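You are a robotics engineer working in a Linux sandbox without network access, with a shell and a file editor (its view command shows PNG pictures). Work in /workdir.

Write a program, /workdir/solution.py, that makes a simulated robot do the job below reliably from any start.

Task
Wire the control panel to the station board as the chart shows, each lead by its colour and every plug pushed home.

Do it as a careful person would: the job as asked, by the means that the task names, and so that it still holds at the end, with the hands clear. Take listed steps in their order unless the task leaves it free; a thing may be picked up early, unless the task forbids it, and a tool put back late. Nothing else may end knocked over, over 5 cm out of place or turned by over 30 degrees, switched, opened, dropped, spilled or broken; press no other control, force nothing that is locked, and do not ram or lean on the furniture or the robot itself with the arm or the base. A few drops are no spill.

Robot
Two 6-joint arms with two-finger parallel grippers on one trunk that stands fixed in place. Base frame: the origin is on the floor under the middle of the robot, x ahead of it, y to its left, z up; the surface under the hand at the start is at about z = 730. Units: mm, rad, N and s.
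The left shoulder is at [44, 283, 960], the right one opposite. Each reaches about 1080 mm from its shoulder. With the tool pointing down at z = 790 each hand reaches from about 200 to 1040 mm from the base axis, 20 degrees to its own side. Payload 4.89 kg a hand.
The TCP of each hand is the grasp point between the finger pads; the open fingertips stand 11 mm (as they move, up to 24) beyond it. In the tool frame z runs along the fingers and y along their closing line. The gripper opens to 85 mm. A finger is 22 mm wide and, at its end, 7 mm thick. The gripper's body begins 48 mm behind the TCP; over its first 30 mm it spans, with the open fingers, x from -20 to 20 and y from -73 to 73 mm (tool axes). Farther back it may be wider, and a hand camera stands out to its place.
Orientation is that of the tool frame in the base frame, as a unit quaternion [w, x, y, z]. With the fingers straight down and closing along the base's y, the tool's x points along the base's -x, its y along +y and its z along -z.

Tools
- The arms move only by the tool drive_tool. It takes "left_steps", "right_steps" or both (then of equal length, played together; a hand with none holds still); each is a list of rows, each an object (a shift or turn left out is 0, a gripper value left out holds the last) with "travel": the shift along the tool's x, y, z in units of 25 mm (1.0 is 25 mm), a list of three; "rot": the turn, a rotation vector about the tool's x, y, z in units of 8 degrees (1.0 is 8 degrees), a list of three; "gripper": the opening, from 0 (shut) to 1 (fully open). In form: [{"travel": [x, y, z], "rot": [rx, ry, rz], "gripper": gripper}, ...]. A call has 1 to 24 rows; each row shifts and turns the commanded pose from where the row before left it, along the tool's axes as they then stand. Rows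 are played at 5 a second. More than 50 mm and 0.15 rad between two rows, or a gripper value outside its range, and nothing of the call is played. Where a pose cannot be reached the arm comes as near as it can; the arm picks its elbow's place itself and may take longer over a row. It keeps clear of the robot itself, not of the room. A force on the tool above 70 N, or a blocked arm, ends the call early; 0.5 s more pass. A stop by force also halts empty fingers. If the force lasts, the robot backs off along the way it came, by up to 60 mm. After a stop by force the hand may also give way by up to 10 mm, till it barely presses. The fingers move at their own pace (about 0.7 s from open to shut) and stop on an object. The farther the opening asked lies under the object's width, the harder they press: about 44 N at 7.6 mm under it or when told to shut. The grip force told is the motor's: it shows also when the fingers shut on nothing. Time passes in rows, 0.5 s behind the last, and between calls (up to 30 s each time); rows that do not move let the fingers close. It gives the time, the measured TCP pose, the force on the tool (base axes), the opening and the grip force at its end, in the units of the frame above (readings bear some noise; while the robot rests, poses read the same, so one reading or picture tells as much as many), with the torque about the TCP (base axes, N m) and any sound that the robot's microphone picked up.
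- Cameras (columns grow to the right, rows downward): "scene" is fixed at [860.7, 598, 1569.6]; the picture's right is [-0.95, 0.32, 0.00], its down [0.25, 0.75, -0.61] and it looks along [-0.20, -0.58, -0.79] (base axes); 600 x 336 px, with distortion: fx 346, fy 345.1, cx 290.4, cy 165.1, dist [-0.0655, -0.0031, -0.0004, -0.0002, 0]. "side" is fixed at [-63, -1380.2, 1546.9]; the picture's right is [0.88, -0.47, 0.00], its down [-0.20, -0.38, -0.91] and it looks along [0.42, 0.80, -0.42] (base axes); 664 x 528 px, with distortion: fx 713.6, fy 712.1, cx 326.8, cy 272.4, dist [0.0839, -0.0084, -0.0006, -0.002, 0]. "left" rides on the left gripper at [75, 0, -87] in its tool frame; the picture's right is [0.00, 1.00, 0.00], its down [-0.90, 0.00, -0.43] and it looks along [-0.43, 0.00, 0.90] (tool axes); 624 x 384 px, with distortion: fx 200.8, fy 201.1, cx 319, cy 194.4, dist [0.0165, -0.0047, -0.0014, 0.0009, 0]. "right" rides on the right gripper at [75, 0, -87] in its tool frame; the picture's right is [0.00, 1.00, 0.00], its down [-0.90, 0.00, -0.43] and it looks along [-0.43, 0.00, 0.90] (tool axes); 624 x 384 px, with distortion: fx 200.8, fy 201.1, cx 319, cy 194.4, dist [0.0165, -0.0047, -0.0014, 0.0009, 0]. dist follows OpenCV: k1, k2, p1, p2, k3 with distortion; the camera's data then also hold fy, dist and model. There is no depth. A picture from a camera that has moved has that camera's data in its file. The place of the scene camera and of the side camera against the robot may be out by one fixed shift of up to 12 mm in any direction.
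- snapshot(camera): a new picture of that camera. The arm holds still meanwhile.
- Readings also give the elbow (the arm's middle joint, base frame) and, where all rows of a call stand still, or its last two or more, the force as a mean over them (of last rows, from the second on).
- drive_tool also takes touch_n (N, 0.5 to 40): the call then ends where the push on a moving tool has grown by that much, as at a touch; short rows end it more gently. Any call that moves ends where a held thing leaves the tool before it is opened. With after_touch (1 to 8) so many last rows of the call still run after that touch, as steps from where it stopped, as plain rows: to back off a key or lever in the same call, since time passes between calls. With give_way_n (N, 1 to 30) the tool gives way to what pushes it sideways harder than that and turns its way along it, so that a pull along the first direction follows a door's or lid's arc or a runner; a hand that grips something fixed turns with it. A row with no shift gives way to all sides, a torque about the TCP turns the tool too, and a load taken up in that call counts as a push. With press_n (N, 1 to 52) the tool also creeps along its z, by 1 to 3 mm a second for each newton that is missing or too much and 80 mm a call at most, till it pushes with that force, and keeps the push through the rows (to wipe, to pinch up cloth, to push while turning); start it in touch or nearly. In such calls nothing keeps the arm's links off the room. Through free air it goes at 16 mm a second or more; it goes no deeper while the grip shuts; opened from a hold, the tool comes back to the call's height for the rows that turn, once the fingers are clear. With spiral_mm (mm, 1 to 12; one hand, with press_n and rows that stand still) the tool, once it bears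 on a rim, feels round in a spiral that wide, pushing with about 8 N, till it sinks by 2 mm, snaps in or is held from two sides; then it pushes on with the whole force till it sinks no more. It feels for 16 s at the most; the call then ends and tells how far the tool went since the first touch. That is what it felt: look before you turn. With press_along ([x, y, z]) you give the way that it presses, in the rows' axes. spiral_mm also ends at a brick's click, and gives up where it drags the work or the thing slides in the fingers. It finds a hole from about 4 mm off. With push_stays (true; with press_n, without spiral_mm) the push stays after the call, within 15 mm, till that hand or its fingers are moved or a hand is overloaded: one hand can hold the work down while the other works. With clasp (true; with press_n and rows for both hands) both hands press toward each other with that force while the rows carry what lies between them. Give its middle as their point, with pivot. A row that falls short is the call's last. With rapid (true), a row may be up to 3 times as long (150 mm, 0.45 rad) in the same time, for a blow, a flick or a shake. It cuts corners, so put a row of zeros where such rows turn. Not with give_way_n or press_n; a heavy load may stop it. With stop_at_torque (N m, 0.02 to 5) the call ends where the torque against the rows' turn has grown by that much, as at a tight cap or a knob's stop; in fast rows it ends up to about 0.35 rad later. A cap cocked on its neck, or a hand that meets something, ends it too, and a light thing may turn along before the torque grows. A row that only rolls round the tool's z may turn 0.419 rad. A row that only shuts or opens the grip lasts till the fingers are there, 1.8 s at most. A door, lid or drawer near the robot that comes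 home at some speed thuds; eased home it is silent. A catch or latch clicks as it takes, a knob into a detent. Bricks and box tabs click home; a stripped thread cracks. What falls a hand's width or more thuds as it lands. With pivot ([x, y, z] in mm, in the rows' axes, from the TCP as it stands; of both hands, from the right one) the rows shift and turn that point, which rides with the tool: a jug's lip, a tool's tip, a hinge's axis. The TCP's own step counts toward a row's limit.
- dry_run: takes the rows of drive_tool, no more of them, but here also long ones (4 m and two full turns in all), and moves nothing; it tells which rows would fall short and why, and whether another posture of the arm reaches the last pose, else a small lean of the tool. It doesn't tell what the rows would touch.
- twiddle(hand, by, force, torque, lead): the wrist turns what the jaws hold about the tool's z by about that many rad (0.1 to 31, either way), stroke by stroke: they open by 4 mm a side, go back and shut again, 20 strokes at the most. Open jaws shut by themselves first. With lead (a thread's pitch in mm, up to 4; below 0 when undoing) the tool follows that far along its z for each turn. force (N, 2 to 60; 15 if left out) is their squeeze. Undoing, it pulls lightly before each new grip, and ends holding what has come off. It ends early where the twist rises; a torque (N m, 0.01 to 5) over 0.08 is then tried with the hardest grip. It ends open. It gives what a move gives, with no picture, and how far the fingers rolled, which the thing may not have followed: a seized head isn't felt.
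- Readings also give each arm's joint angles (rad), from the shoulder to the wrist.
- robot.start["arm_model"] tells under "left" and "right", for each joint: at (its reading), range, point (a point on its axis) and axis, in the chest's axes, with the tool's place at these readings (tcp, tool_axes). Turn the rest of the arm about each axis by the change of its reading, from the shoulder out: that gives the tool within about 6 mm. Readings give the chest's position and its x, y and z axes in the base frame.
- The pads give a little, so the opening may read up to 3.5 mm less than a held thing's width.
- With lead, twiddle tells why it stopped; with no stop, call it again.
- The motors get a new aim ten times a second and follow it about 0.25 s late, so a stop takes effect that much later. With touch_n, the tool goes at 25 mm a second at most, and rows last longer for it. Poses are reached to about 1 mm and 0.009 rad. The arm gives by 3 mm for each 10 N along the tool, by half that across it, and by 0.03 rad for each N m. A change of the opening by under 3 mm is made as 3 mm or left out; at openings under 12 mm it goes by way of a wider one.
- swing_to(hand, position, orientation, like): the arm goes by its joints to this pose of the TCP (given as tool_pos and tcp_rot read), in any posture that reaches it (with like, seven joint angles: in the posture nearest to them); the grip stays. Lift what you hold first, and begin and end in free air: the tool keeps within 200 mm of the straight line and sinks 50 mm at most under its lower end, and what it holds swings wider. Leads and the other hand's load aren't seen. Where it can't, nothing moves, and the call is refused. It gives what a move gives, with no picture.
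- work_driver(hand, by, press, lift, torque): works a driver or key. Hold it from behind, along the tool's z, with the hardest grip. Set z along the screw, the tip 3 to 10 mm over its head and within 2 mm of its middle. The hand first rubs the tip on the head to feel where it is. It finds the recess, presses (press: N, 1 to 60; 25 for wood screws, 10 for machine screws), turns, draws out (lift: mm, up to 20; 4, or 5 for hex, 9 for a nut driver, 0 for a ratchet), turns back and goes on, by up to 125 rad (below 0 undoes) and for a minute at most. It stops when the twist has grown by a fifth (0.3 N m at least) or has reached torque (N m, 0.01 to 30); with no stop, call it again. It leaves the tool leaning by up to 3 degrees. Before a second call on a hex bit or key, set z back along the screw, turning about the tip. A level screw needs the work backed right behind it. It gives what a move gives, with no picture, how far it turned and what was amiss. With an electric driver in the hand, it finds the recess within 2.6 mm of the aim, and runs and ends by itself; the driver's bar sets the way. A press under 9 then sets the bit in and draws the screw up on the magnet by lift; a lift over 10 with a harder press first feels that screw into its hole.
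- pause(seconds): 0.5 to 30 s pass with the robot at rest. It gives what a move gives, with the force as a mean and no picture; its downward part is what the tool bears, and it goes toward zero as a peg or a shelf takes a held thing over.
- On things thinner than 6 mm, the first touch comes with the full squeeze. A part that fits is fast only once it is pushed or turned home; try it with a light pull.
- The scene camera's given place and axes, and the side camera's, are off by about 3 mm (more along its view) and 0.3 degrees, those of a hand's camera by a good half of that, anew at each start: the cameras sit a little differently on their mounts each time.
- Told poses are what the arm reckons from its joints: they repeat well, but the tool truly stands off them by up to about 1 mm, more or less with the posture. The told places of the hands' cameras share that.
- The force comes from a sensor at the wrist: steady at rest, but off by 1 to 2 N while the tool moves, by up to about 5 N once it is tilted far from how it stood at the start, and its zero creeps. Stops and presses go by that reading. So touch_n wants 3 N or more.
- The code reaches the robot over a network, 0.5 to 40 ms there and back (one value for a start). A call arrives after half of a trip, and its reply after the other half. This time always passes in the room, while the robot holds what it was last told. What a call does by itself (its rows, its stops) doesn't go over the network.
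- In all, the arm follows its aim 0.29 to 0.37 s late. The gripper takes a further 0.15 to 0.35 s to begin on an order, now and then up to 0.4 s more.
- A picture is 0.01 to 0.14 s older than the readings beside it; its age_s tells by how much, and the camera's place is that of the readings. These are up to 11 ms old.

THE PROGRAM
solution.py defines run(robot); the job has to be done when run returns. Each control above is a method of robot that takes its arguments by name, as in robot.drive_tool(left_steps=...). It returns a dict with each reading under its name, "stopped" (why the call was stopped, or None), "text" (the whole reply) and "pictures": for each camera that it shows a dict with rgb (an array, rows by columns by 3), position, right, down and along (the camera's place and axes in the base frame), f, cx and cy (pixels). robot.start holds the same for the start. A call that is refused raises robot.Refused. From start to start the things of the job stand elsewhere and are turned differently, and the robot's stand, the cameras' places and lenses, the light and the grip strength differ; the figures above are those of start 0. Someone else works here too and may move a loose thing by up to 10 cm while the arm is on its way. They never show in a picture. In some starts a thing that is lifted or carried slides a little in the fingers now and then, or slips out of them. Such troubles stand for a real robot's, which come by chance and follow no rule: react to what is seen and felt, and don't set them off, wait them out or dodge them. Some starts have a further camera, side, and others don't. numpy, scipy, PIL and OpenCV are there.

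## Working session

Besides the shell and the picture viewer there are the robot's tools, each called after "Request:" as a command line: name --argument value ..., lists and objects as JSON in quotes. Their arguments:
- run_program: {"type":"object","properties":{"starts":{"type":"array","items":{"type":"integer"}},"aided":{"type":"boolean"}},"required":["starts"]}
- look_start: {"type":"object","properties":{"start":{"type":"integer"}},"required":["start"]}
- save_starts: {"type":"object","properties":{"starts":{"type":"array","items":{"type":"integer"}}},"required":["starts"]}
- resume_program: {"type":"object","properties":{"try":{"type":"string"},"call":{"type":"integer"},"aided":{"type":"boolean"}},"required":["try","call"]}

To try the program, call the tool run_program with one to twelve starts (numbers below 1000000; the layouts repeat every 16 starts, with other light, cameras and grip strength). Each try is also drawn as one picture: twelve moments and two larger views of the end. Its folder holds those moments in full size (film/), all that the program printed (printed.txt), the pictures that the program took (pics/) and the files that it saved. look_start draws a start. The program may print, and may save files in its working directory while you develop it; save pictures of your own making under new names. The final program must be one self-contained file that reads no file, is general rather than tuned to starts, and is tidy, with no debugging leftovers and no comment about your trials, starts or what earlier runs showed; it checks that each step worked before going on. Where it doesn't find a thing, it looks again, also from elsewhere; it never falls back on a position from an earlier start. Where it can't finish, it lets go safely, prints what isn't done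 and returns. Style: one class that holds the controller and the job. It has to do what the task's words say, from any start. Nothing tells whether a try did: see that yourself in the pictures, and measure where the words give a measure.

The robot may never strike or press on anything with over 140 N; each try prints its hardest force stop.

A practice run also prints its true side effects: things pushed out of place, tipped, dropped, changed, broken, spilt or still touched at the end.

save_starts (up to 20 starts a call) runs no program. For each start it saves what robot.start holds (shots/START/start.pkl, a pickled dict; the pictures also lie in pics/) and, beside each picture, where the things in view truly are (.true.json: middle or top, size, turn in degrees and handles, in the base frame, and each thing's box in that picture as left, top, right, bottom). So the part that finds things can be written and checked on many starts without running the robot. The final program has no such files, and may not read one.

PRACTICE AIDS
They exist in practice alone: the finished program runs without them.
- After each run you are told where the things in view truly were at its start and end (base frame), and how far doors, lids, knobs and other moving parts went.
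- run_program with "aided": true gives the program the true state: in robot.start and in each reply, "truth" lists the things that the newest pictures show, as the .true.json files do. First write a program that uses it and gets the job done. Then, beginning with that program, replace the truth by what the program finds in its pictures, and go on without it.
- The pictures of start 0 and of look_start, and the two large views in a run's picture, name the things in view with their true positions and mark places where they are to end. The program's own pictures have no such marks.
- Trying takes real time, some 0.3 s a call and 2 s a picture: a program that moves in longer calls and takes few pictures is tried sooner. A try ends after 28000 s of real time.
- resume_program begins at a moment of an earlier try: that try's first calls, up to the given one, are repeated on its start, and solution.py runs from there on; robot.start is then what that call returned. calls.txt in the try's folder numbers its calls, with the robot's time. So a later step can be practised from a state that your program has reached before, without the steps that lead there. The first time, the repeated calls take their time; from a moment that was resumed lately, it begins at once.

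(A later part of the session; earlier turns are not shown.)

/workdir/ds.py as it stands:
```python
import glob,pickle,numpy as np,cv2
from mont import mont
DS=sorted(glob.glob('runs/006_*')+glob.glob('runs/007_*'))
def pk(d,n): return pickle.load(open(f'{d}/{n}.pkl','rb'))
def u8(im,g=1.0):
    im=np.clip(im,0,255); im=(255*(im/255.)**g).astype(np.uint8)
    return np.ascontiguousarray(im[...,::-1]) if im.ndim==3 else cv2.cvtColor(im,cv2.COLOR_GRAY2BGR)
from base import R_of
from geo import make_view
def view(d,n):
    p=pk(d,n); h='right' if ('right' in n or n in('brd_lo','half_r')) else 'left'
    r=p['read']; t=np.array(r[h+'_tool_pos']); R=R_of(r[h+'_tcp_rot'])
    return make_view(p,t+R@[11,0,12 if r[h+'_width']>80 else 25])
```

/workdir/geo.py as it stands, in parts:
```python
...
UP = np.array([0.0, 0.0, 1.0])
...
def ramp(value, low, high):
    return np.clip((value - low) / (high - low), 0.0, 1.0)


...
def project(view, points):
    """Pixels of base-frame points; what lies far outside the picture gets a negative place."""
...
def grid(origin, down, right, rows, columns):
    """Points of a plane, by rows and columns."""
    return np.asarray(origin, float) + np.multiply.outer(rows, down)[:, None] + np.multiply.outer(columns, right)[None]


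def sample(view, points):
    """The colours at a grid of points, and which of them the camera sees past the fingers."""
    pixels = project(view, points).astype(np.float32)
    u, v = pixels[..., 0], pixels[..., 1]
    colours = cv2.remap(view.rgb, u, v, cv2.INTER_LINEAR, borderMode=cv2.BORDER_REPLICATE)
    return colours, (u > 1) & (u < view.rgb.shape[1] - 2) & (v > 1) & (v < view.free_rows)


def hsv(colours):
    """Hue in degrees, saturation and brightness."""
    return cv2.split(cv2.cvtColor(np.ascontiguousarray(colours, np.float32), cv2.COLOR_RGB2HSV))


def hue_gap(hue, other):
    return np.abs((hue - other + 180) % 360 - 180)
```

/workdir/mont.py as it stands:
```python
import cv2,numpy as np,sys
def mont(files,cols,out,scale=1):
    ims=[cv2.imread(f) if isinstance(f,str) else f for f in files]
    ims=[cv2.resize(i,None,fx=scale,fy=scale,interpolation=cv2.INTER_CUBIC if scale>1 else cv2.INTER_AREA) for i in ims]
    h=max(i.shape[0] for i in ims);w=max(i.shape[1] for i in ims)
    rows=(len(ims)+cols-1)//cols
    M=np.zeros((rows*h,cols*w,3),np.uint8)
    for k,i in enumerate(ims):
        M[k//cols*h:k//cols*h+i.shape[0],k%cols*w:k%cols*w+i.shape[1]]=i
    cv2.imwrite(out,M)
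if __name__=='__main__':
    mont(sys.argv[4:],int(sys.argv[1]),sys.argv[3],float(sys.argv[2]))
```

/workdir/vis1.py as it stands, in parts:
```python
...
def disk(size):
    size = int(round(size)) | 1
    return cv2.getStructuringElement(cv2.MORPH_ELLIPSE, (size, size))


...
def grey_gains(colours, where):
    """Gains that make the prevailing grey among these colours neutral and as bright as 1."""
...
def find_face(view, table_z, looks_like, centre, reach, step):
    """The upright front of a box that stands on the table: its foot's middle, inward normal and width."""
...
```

View /workdir/v/a.png

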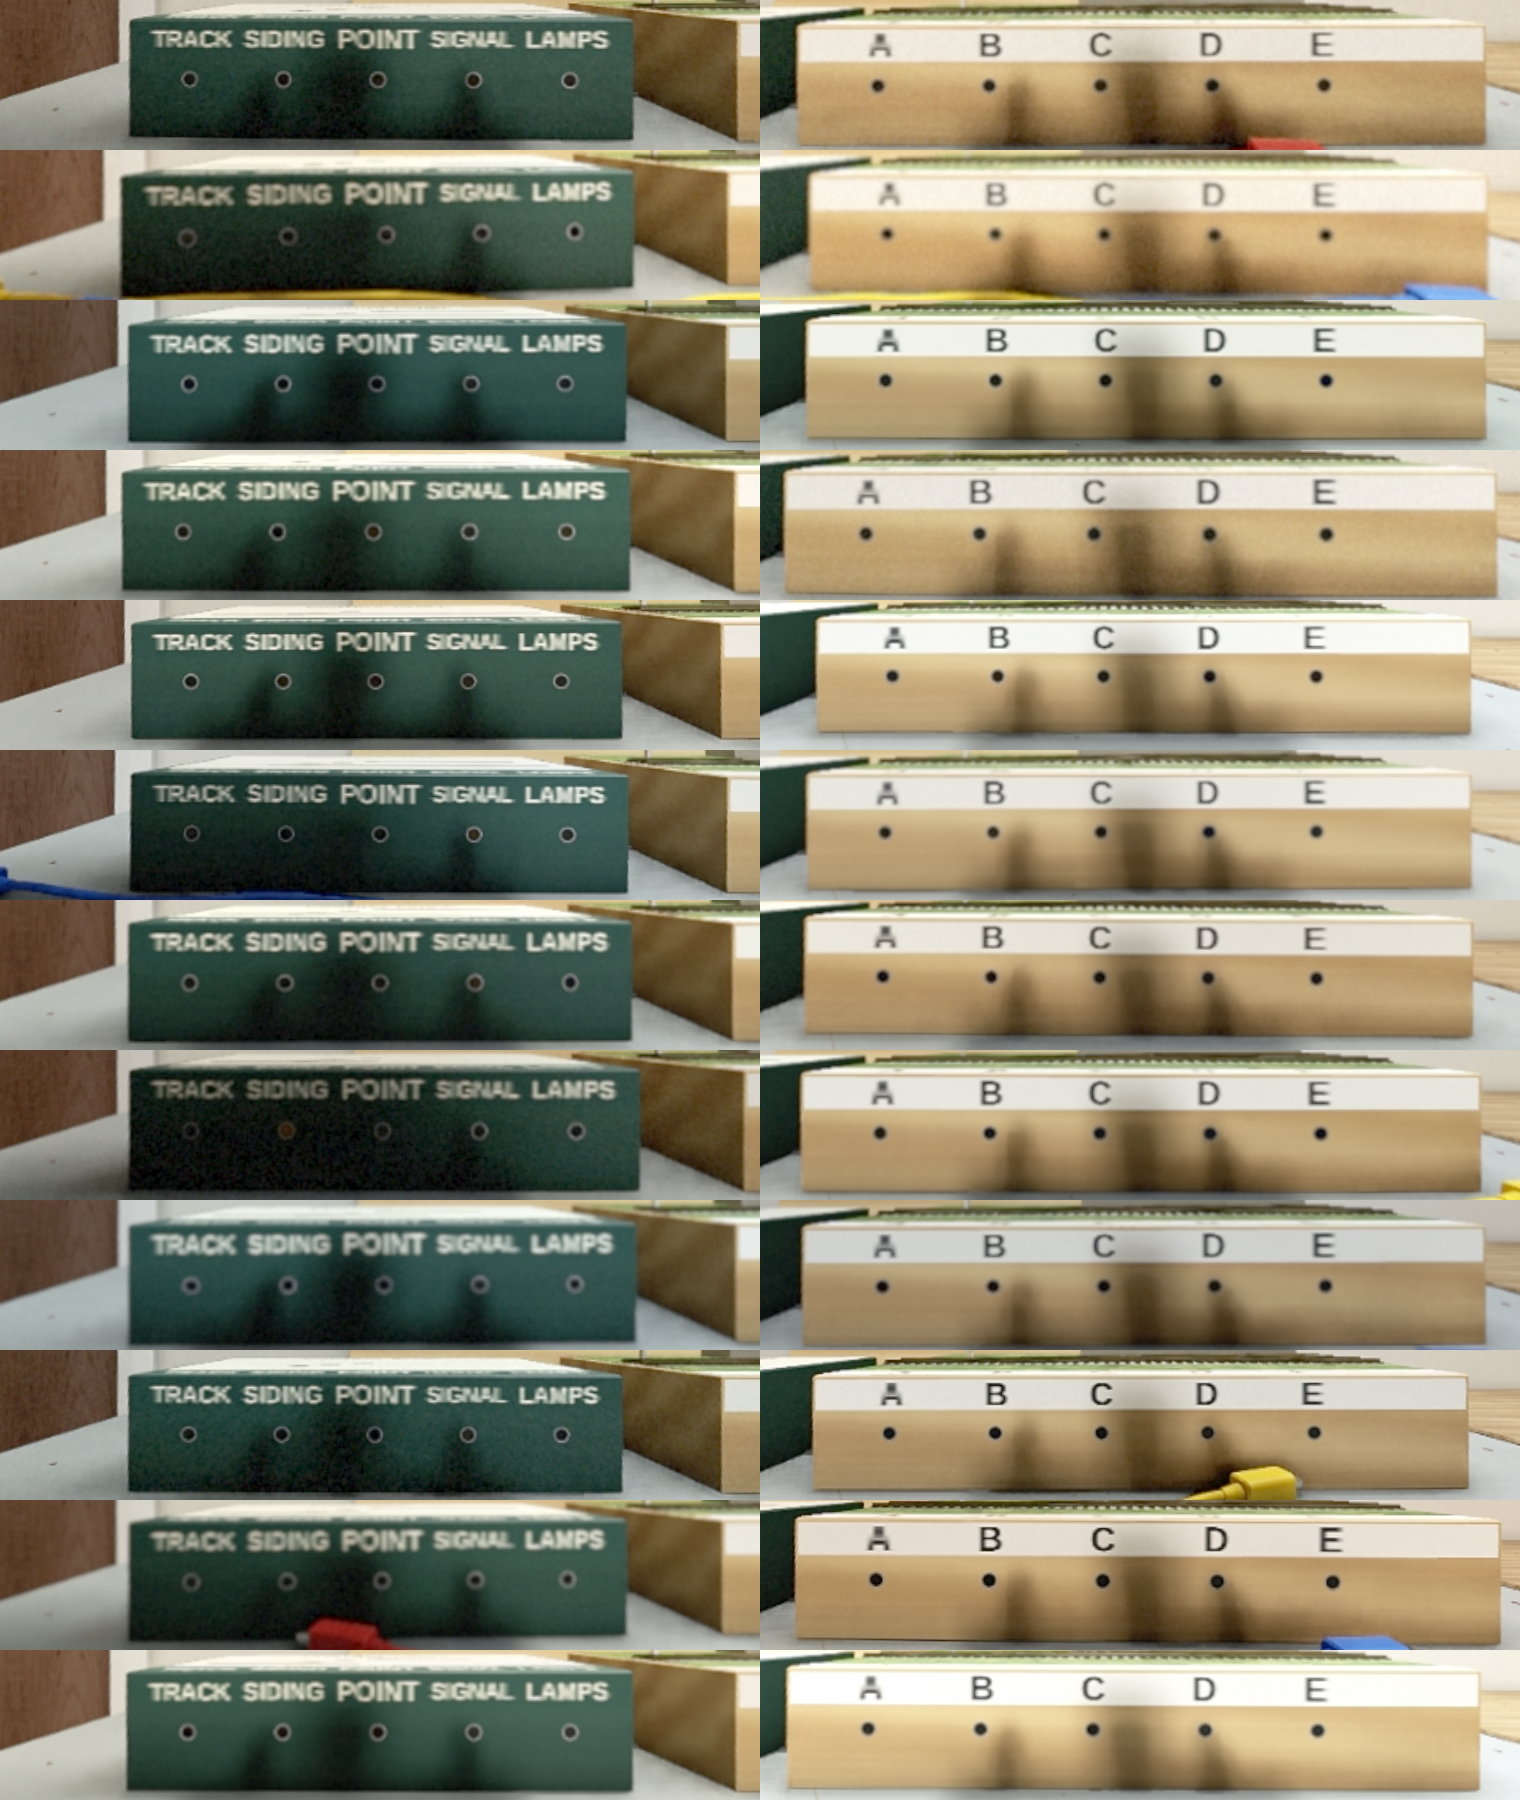

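```bash
cd /workdir && cat > vis2.py <<'EOF'
from vis1 import *


def face_picture(view, face, heights, step=0.5):
    """The front of a box as seen square on, and the points that its pixels stand for."""
    points = grid(face.foot, UP, face.left, np.arange(heights[1], heights[0], -step),
                  np.arange(face.width / 2 + 10, -face.width / 2 - 10, -step))
    return sample(view, points) + (points,)


def find_sockets(view, face, count):
    """The pixels of a row of evenly spaced sockets, from left to right, and how clearly each shows."""
    colours, seen, points = face_picture(view, face, (6, 52))
    level = np.log(cv2.GaussianBlur(colours[..., 0], (0, 0), 1) + 12)
    radius = np.hypot(*np.mgrid[-18:19, -18:19]) / 2

    def mean(image, inner, outer):
        kernel = ((radius >= inner) & (radius < outer)).astype(np.float32)
        return cv2.filter2D(image, -1, kernel / kernel.sum(), borderType=cv2.BORDER_REPLICATE)

    around = mean(level, 6, 9)
    spread = np.sqrt(np.maximum(mean(level * level, 6, 9) - around ** 2, 0))
    score = (np.maximum(mean(level, 2.4, 4.4) - around, around - mean(level, 0, 2.8)) - spread) * seen
    score = cv2.GaussianBlur(score, (0, 0), 1)
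    near = np.sqrt(np.clip(cv2.dilate(score, np.ones((9, 7))), 0, 0.5))
    best = (0, None)
    for pitch in range(60, (score.shape[1] - 20) // (count - 1)):
        room = score.shape[1] - pitch * (count - 1)
        total = sum(near[:, k * pitch:k * pitch + room] for k in range(count))
        if total.max() > best[0]:
            best = (total.max(), (pitch,) + np.unravel_index(np.argmax(total), total.shape))
    if best[1] is None:
        return None
    pitch, row, first = best[1]
    pixels, clearness = [], []
    for column in first + pitch * np.arange(count):
        window = np.s_[max(row - 9, 0):row + 10, max(column - 9, 0):column + 10]
        weight = np.maximum(score[window] - 0.6 * score[window].max(), 1e-9)
        pixels.append(project(view, np.tensordot(weight, points[window], 2) / weight.sum()))
        clearness.append(score[window].max())
    return np.array(pixels), np.array(clearness)


def glyph(ink, size):
    """A piece of writing, cut to its outline and scaled to a standard size, for comparing."""
    strong = ink > 0.4 * np.percentile(ink, 99)
    rows, columns = np.flatnonzero(strong.sum(1) > 1), np.flatnonzero(strong.sum(0) > 1)
    if len(rows) < 4 or len(columns) < 2:
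        return np.zeros(size[0] * size[1])
    cut = cv2.resize(ink[rows[0]:rows[-1] + 1, columns[0]:columns[-1] + 1], size, interpolation=cv2.INTER_AREA)
    cut = cv2.GaussianBlur(cut, (0, 0), 1.0).ravel()
    cut -= cut.mean()
    return cut / max(np.linalg.norm(cut), 1e-6)


def read_labels(view, face, sockets, light):
    """The writing over each socket; light tells whether it is lighter than its ground."""
    half = np.linalg.norm(sockets[1] - sockets[0]) / 2 - 1
    inks = []
    for socket in sockets:
        colours, _ = sample(view, grid(socket, UP, face.left, np.arange(27.5, 13, -0.4), np.arange(half, -half, -0.4)))
        value = colours.mean(-1)
        if light:
            ground = cv2.morphologyEx(value, cv2.MORPH_OPEN, np.ones((25, 25)))
            peak = cv2.blur(cv2.dilate(value - ground, np.ones((75, 45))), (31, 1))
            inks.append((value - ground) / np.maximum(peak, 3))
        else:
            inks.append(1 - value / np.maximum(cv2.morphologyEx(value, cv2.MORPH_CLOSE, np.ones((1, 25))), 1))
    return inks


def read_chart(view, face, count):
    """The chart's rows from the top down: the word on the left, the lead's colour, the letter on the right."""
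    origin = view.place + face.normal * 330
    colours, seen = sample(view, grid(origin, UP, face.left, np.arange(120, -330, -0.7), np.arange(400, -400, -0.7)))
    paper = cv2.morphologyEx(cv2.GaussianBlur(colours, (0, 0), 2), cv2.MORPH_CLOSE, np.ones((61, 61)))
    tint = colours / np.maximum(paper, 1)
    ink = np.clip(1 - tint.min(-1), 0, 1) * seen * (hsv(paper)[1] < 0.25)
    _, labels, boxes, _ = cv2.connectedComponentsWithStats((ink > 0.3).astype(np.uint8))
    bars = [(x + w / 2, y + h / 2, w, h, k) for k, (x, y, w, h, area) in enumerate(boxes)
            if k and w > 120 and 4.5 < w / h < 12 and 0.3 < area / (w * h) < 0.75]
    groups = [[bar for bar in bars if abs(bar[0] - one[0]) < 0.15 * one[2] and abs(bar[2] / one[2] - 1) < 0.15]
              for one in bars]
    bars = sorted(max(groups, key=len, default=[]), key=lambda bar: bar[1])
    if len(bars) != count:
        return None
    half = np.diff([bar[1] for bar in bars]).min() / 2
    rows = []
    for x, y, w, _, k in bars:
        band = ink[int(y - half):int(y + half) + 1]
        word, letter = band[:, int(x - w / 2 - 4)::-1], band[:, int(x + w / 2 + 4):]
        body = (labels == k) & (ink > np.median(ink[labels == k]))
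        hue, saturation, value = np.ravel(hsv(np.median(tint[body], 0)[None, None]))
        rows.append(SimpleNamespace(word=first_writing(word, 0.07 * w)[:, ::-1], letter=first_writing(letter, 0.07 * w),
                                    hue=None if value < 0.4 and saturation < 0.45 else float(hue)))
    return rows


def first_writing(band, gap):
    """The first run of writing in a band of ink, less what reaches in from the rows above and below."""
    labels, count = ndimage.label(band > 0.3)
    middle = labels[len(band) // 3:2 * len(band) // 3]
    band = band * cv2.dilate(np.isin(labels, middle[middle > 0]).astype(np.uint8), np.ones((5, 5)))
    columns = np.flatnonzero((band > 0.3).sum(0) > 1)
    if not len(columns):
        return band
    breaks = np.flatnonzero(np.diff(columns) > gap)
    return band[:, :(columns[breaks[0]] if len(breaks) else columns[-1]) + 3]


def likeness(inks, others, size):
    return np.array([glyph(ink, size) for ink in inks]) @ np.array([glyph(ink, size) for ink in others]).T


def pair_up(scores):
    """The best column for each row, and by how much that beats any pairing with two of them swapped."""
    rows, columns = linear_sum_assignment(-scores)
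    own, crossed = scores[rows, columns], scores[:, columns]
    margin = own[:, None] + own[None] - crossed - crossed.T
    return columns, margin[~np.eye(len(rows), dtype=bool)].min()
EOF
cat > e5.py <<'EOF'
from vis2 import *
from ds import *
import time
ims=[]
def onplane(v,px,face):
    n=cv2.undistortPoints(px.reshape(-1,1,2),np.array([[v.focus[0],0,v.centre[0]],[0,v.focus[1],v.centre[1]],[0,0,1]]),v.dist).reshape(-1,2)
    r=np.c_[n,np.ones(len(n))]@v.axes
    return v.place+r*((face.foot-v.place)@face.normal/(r@face.normal))[:,None]
for d in DS:
    fx,py,_=pk(d,'truth'); v=view(d,'ov'); t=time.time()
    P=find_face(v,730,is_panel,(750,50),(350,700),2.5)
    rows=read_chart(view(d,'chart'),P,5)
    print(d[-2:],None if rows is None else [r.hue and int(r.hue) for r in rows])
    line=[]
    for n,f in(('pan_lo',is_panel),('brd_lo',is_wood)):
        P=find_face(v,730,f,(750,50),(350,700),2.5); w=view(d,n)
        px,cl=find_sockets(w,P,5); S=onplane(w,px,P)
        L=read_labels(w,P,S,n=='pan_lo')
        C=[r.word if n=='pan_lo' else r.letter for r in rows]; sz=(64,16) if n=='pan_lo' else (16,16)
        sc=likeness(C,L,sz); m=pair_up(sc)
        print('   ',np.round(S[:,1]-py,1),np.round(S[:,2],1),np.round(cl,2),m[0],round(m[1],2),np.round(sc[range(5),m[0]].min(),2))
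        for X in (C,L):
            line+= [np.clip(128+glyph(x,sz).reshape(sz[::-1])*(1800 if n=='pan_lo' else 900),0,255) for x in X]
    ims.append(u8(np.hstack(line)))
mont(ims,1,'v/a.png',2)
EOF
python e5.py
```

```text
16 [3, None, 219, 134, 50]
    [ -29.6  -76.5 -123.8 -171.7 -219.7] [760.5 760.5 760.3 760.3 759.9] [0.59 0.63 0.59 0.37 0.49] [0 1 2 3 4] 1.15 0.78
    [-337.8 -393.3 -449.  -505.  -560.5] [757.8 757.8 757.8 757.8 757.9] [1.29 1.23 1.03 1.2  1.32] [1 0 3 4 2] 0.53 0.59
17 [4, None, 219, 131, 51]
    [ -25.4  -75.8 -125.  -172.7 -218.9] [756.2 757.2 757.9 758.8 759.4] [0.52 0.51 0.57 0.38 0.47] [0 1 2 3 4] 0.78 0.7
    [-341.4 -395.1 -449.7 -504.7 -560.1] [758.2 758.2 757.9 757.7 757.8] [0.97 0.8  0.8  0.81 1.08] [1 0 3 4 2] 0.38 0.47
18 [2, None, 220, 135, 48]
    [ -29.6  -76.7 -123.6 -170.8 -217.6] [758.2 758.2 758.3 758.5 758.5] [0.58 0.7  0.56 0.49 0.55] [0 1 2 3 4] 1.08 0.73
    [-341.2 -395.7 -450.8 -505.9 -560.5] [760.  760.  760.  759.9 759.9] [1.48 1.38 1.31 1.32 1.75] [1 0 3 4 2] 0.52 0.58
19 [3, None, 218, 132, 49]
    [ -30.8  -78.2 -126.  -174.2 -222.6] [759.3 759.3 759.3 759.4 759.3] [0.56 0.59 0.61 0.51 0.56] [0 1 2 3 4] 0.9 0.67
    [-338.1 -394.2 -451.6 -509.3 -567.3] [758.4 758.4 758.3 758.2 758.2] [1.32 1.25 1.21 1.29 1.55] [1 0 3 4 2] 0.51 0.58
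20 [2, None, 219, 135, 49]
    [ -30.5  -76.7 -122.8 -169.3 -215.6] [759.5 759.4 759.5 759.6 759.6] [0.5  0.62 0.55 0.41 0.49] [0 1 2 3 4] 0.94 0.75
    [-343.6 -395.8 -448.7 -501.9 -554.8] [762.2 762.2 762.1 762.1 762.1] [1.41 1.22 1.19 1.33 1.45] [1 0 3 4 2] 0.49 0.66
21 [2, None, 219, 138, 51]
    [ -32.4  -79.6 -126.7 -173.7 -220.3] [758.5 758.4 758.1 758.  757.8] [0.49 0.49 0.53 0.52 0.49] [0 1 2 3 4] 0.74 0.58
    [-342.6 -396.3 -450.3 -504.2 -557.6] [759.4 759.4 759.4 759.4 759.6] [1.29 1.04 1.1  1.25 1.33] [1 0 3 4 2] 0.38 0.67
22 [2, None, 221, 133, 48]
    [ -29.9  -77.6 -125.1 -172.8 -220.2] [758.8 758.9 758.8 759.1 759. ] [0.63 0.65 0.6  0.56 0.52] [0 1 2 3 4] 0.94 0.66
    [-340.  -393.6 -447.8 -502.1 -555.6] [761.9 761.7 761.4 761.1 760.9] [1.48 1.24 1.21 1.21 1.49] [1 0 3 4 2] 0.42 0.61
23 [2, None, 221, 133, 48]
    [ -29.   -76.8 -124.9 -173.3 -221.8] [760.  760.  759.8 759.7 759.6] [0.27 0.56 0.41 0.62 0.51] [0 1 2 3 4] 0.99 0.7
    [-339.6 -393.8 -448.9 -504.1 -558.9] [758.8 758.8 758.7 758.6 758.6] [1.41 1.39 1.27 1.28 1.65] [1 0 3 4 2] 0.53 0.57
24 [1, None, 223, 135, 50]
    [ -26.9  -75.5 -123.4 -171.4 -218.7] [757.5 757.5 757.7 758.1 758.3] [0.56 0.69 0.55 0.48 0.55] [0 1 2 3 4] 0.73 0.66
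    [-338.2 -393.2 -448.7 -504.1 -559.1] [757.3 757.4 757.4 757.4 757.5] [1.42 1.27 1.19 1.16 1.49] [1 0 3 4 2] 0.46 0.53
25 [2, None, 220, 135, 48]
    [ -31.1  -77.7 -124.3 -171.  -217.6] [758.  758.  757.9 757.9 757.8] [0.57 0.54 0.53 0.48 0.49] [0 1 2 3 4] 1.07 0.77
    [-344.1 -396.6 -449.7 -503.  -555.6] [758.7 758.8 758.8 758.9 759. ] [1.64 1.55 1.46 1.29 1.6 ] [1 0 3 4 2] 0.56 0.69
27 [2, None, 223, 133, 49]
    [ -29.4  -77.6 -125.  -171.7 -217.6] [759.2 759.6 759.9 760.4 760.6] [0.57 0.56 0.6  0.43 0.52] [0 1 2 3 4] 0.78 0.63
    [-337.8 -393.6 -450.4 -507.7 -565.1] [760.4 760.2 760.  759.8 759.7] [1.76 1.79 1.55 1.52 1.77] [1 0 3 4 2] 0.36 0.58
29 [3, None, 217, 133, 50]
    [ -30.9  -78.3 -126.1 -174.1 -222.2] [759.1 759.1 759.  759.1 759.1] [0.52 0.6  0.53 0.43 0.49] [0 1 2 3 4] 0.86 0.67
    [-335.3 -390.7 -446.9 -503.1 -558.9] [760.9 760.7 760.4 760.1 759.9] [1.45 1.37 1.4  1.3  1.51] [1 0 3 4 2] 0.62 0.65
```

View /workdir/v/a.png

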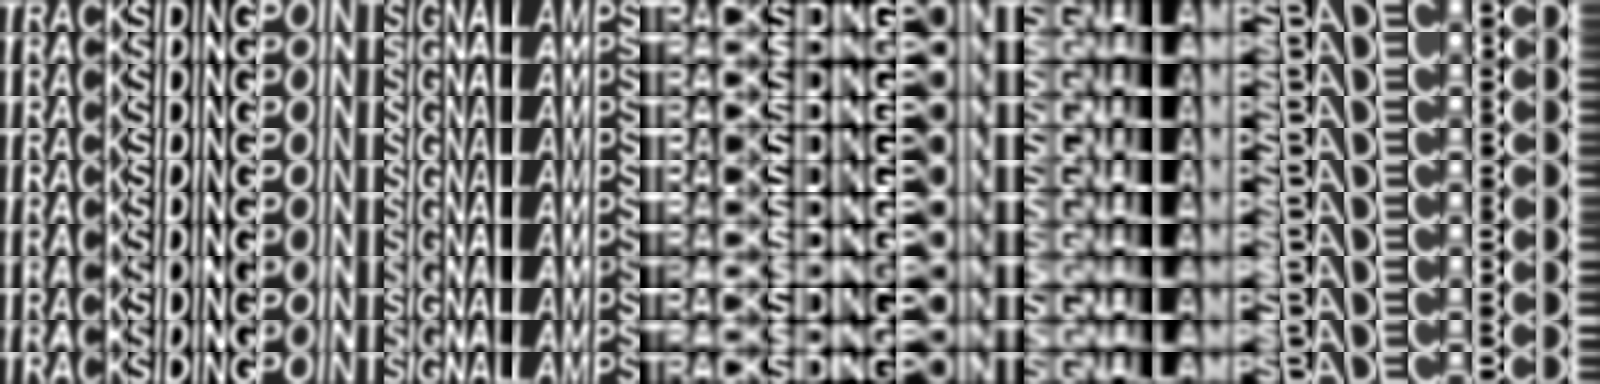

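```bash
cd /workdir && cat > vis3.py <<'EOF'
from vis2 import *

PLUG_LENGTH, PLUG_WIDTH, PIN = 26.0, 14.0, 10.0


def hidden_by(box, view, points, margin=2.0):
    """Which of the points the camera sees only through the box."""
    frame = np.array([box.normal, box.left, UP])
    start, ray = frame @ (view.place - box.foot), (points - view.place) @ frame.T
    ray[np.abs(ray) < 1e-6] = 1e-6
    low = (np.array([-margin, -box.width / 2 - margin, -5.0]) - start) / ray
    high = (np.array([box.depth, box.width / 2 + margin, box.height + margin]) - start) / ray
    return np.minimum(low, high).max(-1) < np.maximum(low, high).min(-1)


def lead_maps(view, points, on_table, hues, step):
    """For each lead, how much each point looks like it (0 to 1), and where that can be told at all."""
    colours, seen = sample(view, points)
    seen &= on_table
    colours = cv2.GaussianBlur(colours * grey_gains(colours, seen), (0, 0), 0.6 / step)
    hue, saturation, value = hsv(colours)
    lowest = colours.min(-1)
    size = int(33 / step) | 1
    ground = cv2.morphologyEx(cv2.blur(lowest, (3, 3)) * seen, cv2.MORPH_CLOSE, disk(size))
    ground = np.maximum(ground, 0.05)
    cover = ramp(1 - lowest / ground, 0.12, 0.72) * ramp(saturation, 0.14, 0.34)
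    chroma = ramp((value - lowest) / ground, 0.07, 0.16)
    maps = [None if own is None else cover * chroma * ramp(hue_gap(hue, own), 24, 14) * seen for own in hues]
    coloured = np.max([layer for layer in maps if layer is not None], 0)
    dark = ramp(value / ground, 0.75, 0.35) * (1 - cv2.dilate(coloured, disk(3 / step))) * seen
    return [dark if layer is None else layer for layer in maps], seen
EOF
cat >> ds.py <<'EOF'
from types import SimpleNamespace as NS
HUES=[2,None,220,134,49]; NAMES=['red','black','blue','green','yellow']
def boxes(fx,py):
    n=np.array([1.,0,0]); l=np.array([0,1.,0])
    return [NS(foot=np.array([fx-1.3,py-125,730.]),normal=n,left=l,width=250,depth=125,height=62),NS(foot=np.array([fx-1.3,py-470,730.]),normal=n,left=l,width=340,depth=200,height=62)]
def ontable(v,G,fx,py):
    from vis3 import hidden_by
    T=G+(G-v.place)*(7/(v.place[2]-737))
    ok=(T[...,0]>fx-287)&(T[...,1]<py+122)&(T[...,1]>py-745)&(T[...,0]<fx+200)
    for b in boxes(fx,py): ok&=~hidden_by(b,v,G)
    return ok
def colourise(maps,seen):
    cols=np.array([[255,0,0],[255,255,255],[0,80,255],[0,255,0],[255,220,0]],float)
    return np.clip(np.tensordot(np.array(maps),cols,(0,0))+(~seen)[...,None]*np.array([60,0,60]),0,255)
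EOF
cat > e6.py <<'EOF'
from vis3 import *
from ds import *
ims=[]
for d in DS:
    fx,py,_=pk(d,'truth')
    for n,y in(('half_l',py-20),('half_r',py-580)):
        v=view(d,n); G=grid([fx,y,737],[1,0,0],[0,1,0],np.arange(10,-300,-1.5),np.arange(180,-180,-1.5))
        maps,seen=lead_maps(v,G,ontable(v,G,fx,py),HUES,1.5)
        ims+= [u8(sample(v,G)[0]),u8(colourise(maps,seen))]
mont(ims,8,'v/a.png')
EOF
python e6.py
```

```text
(no output)
```

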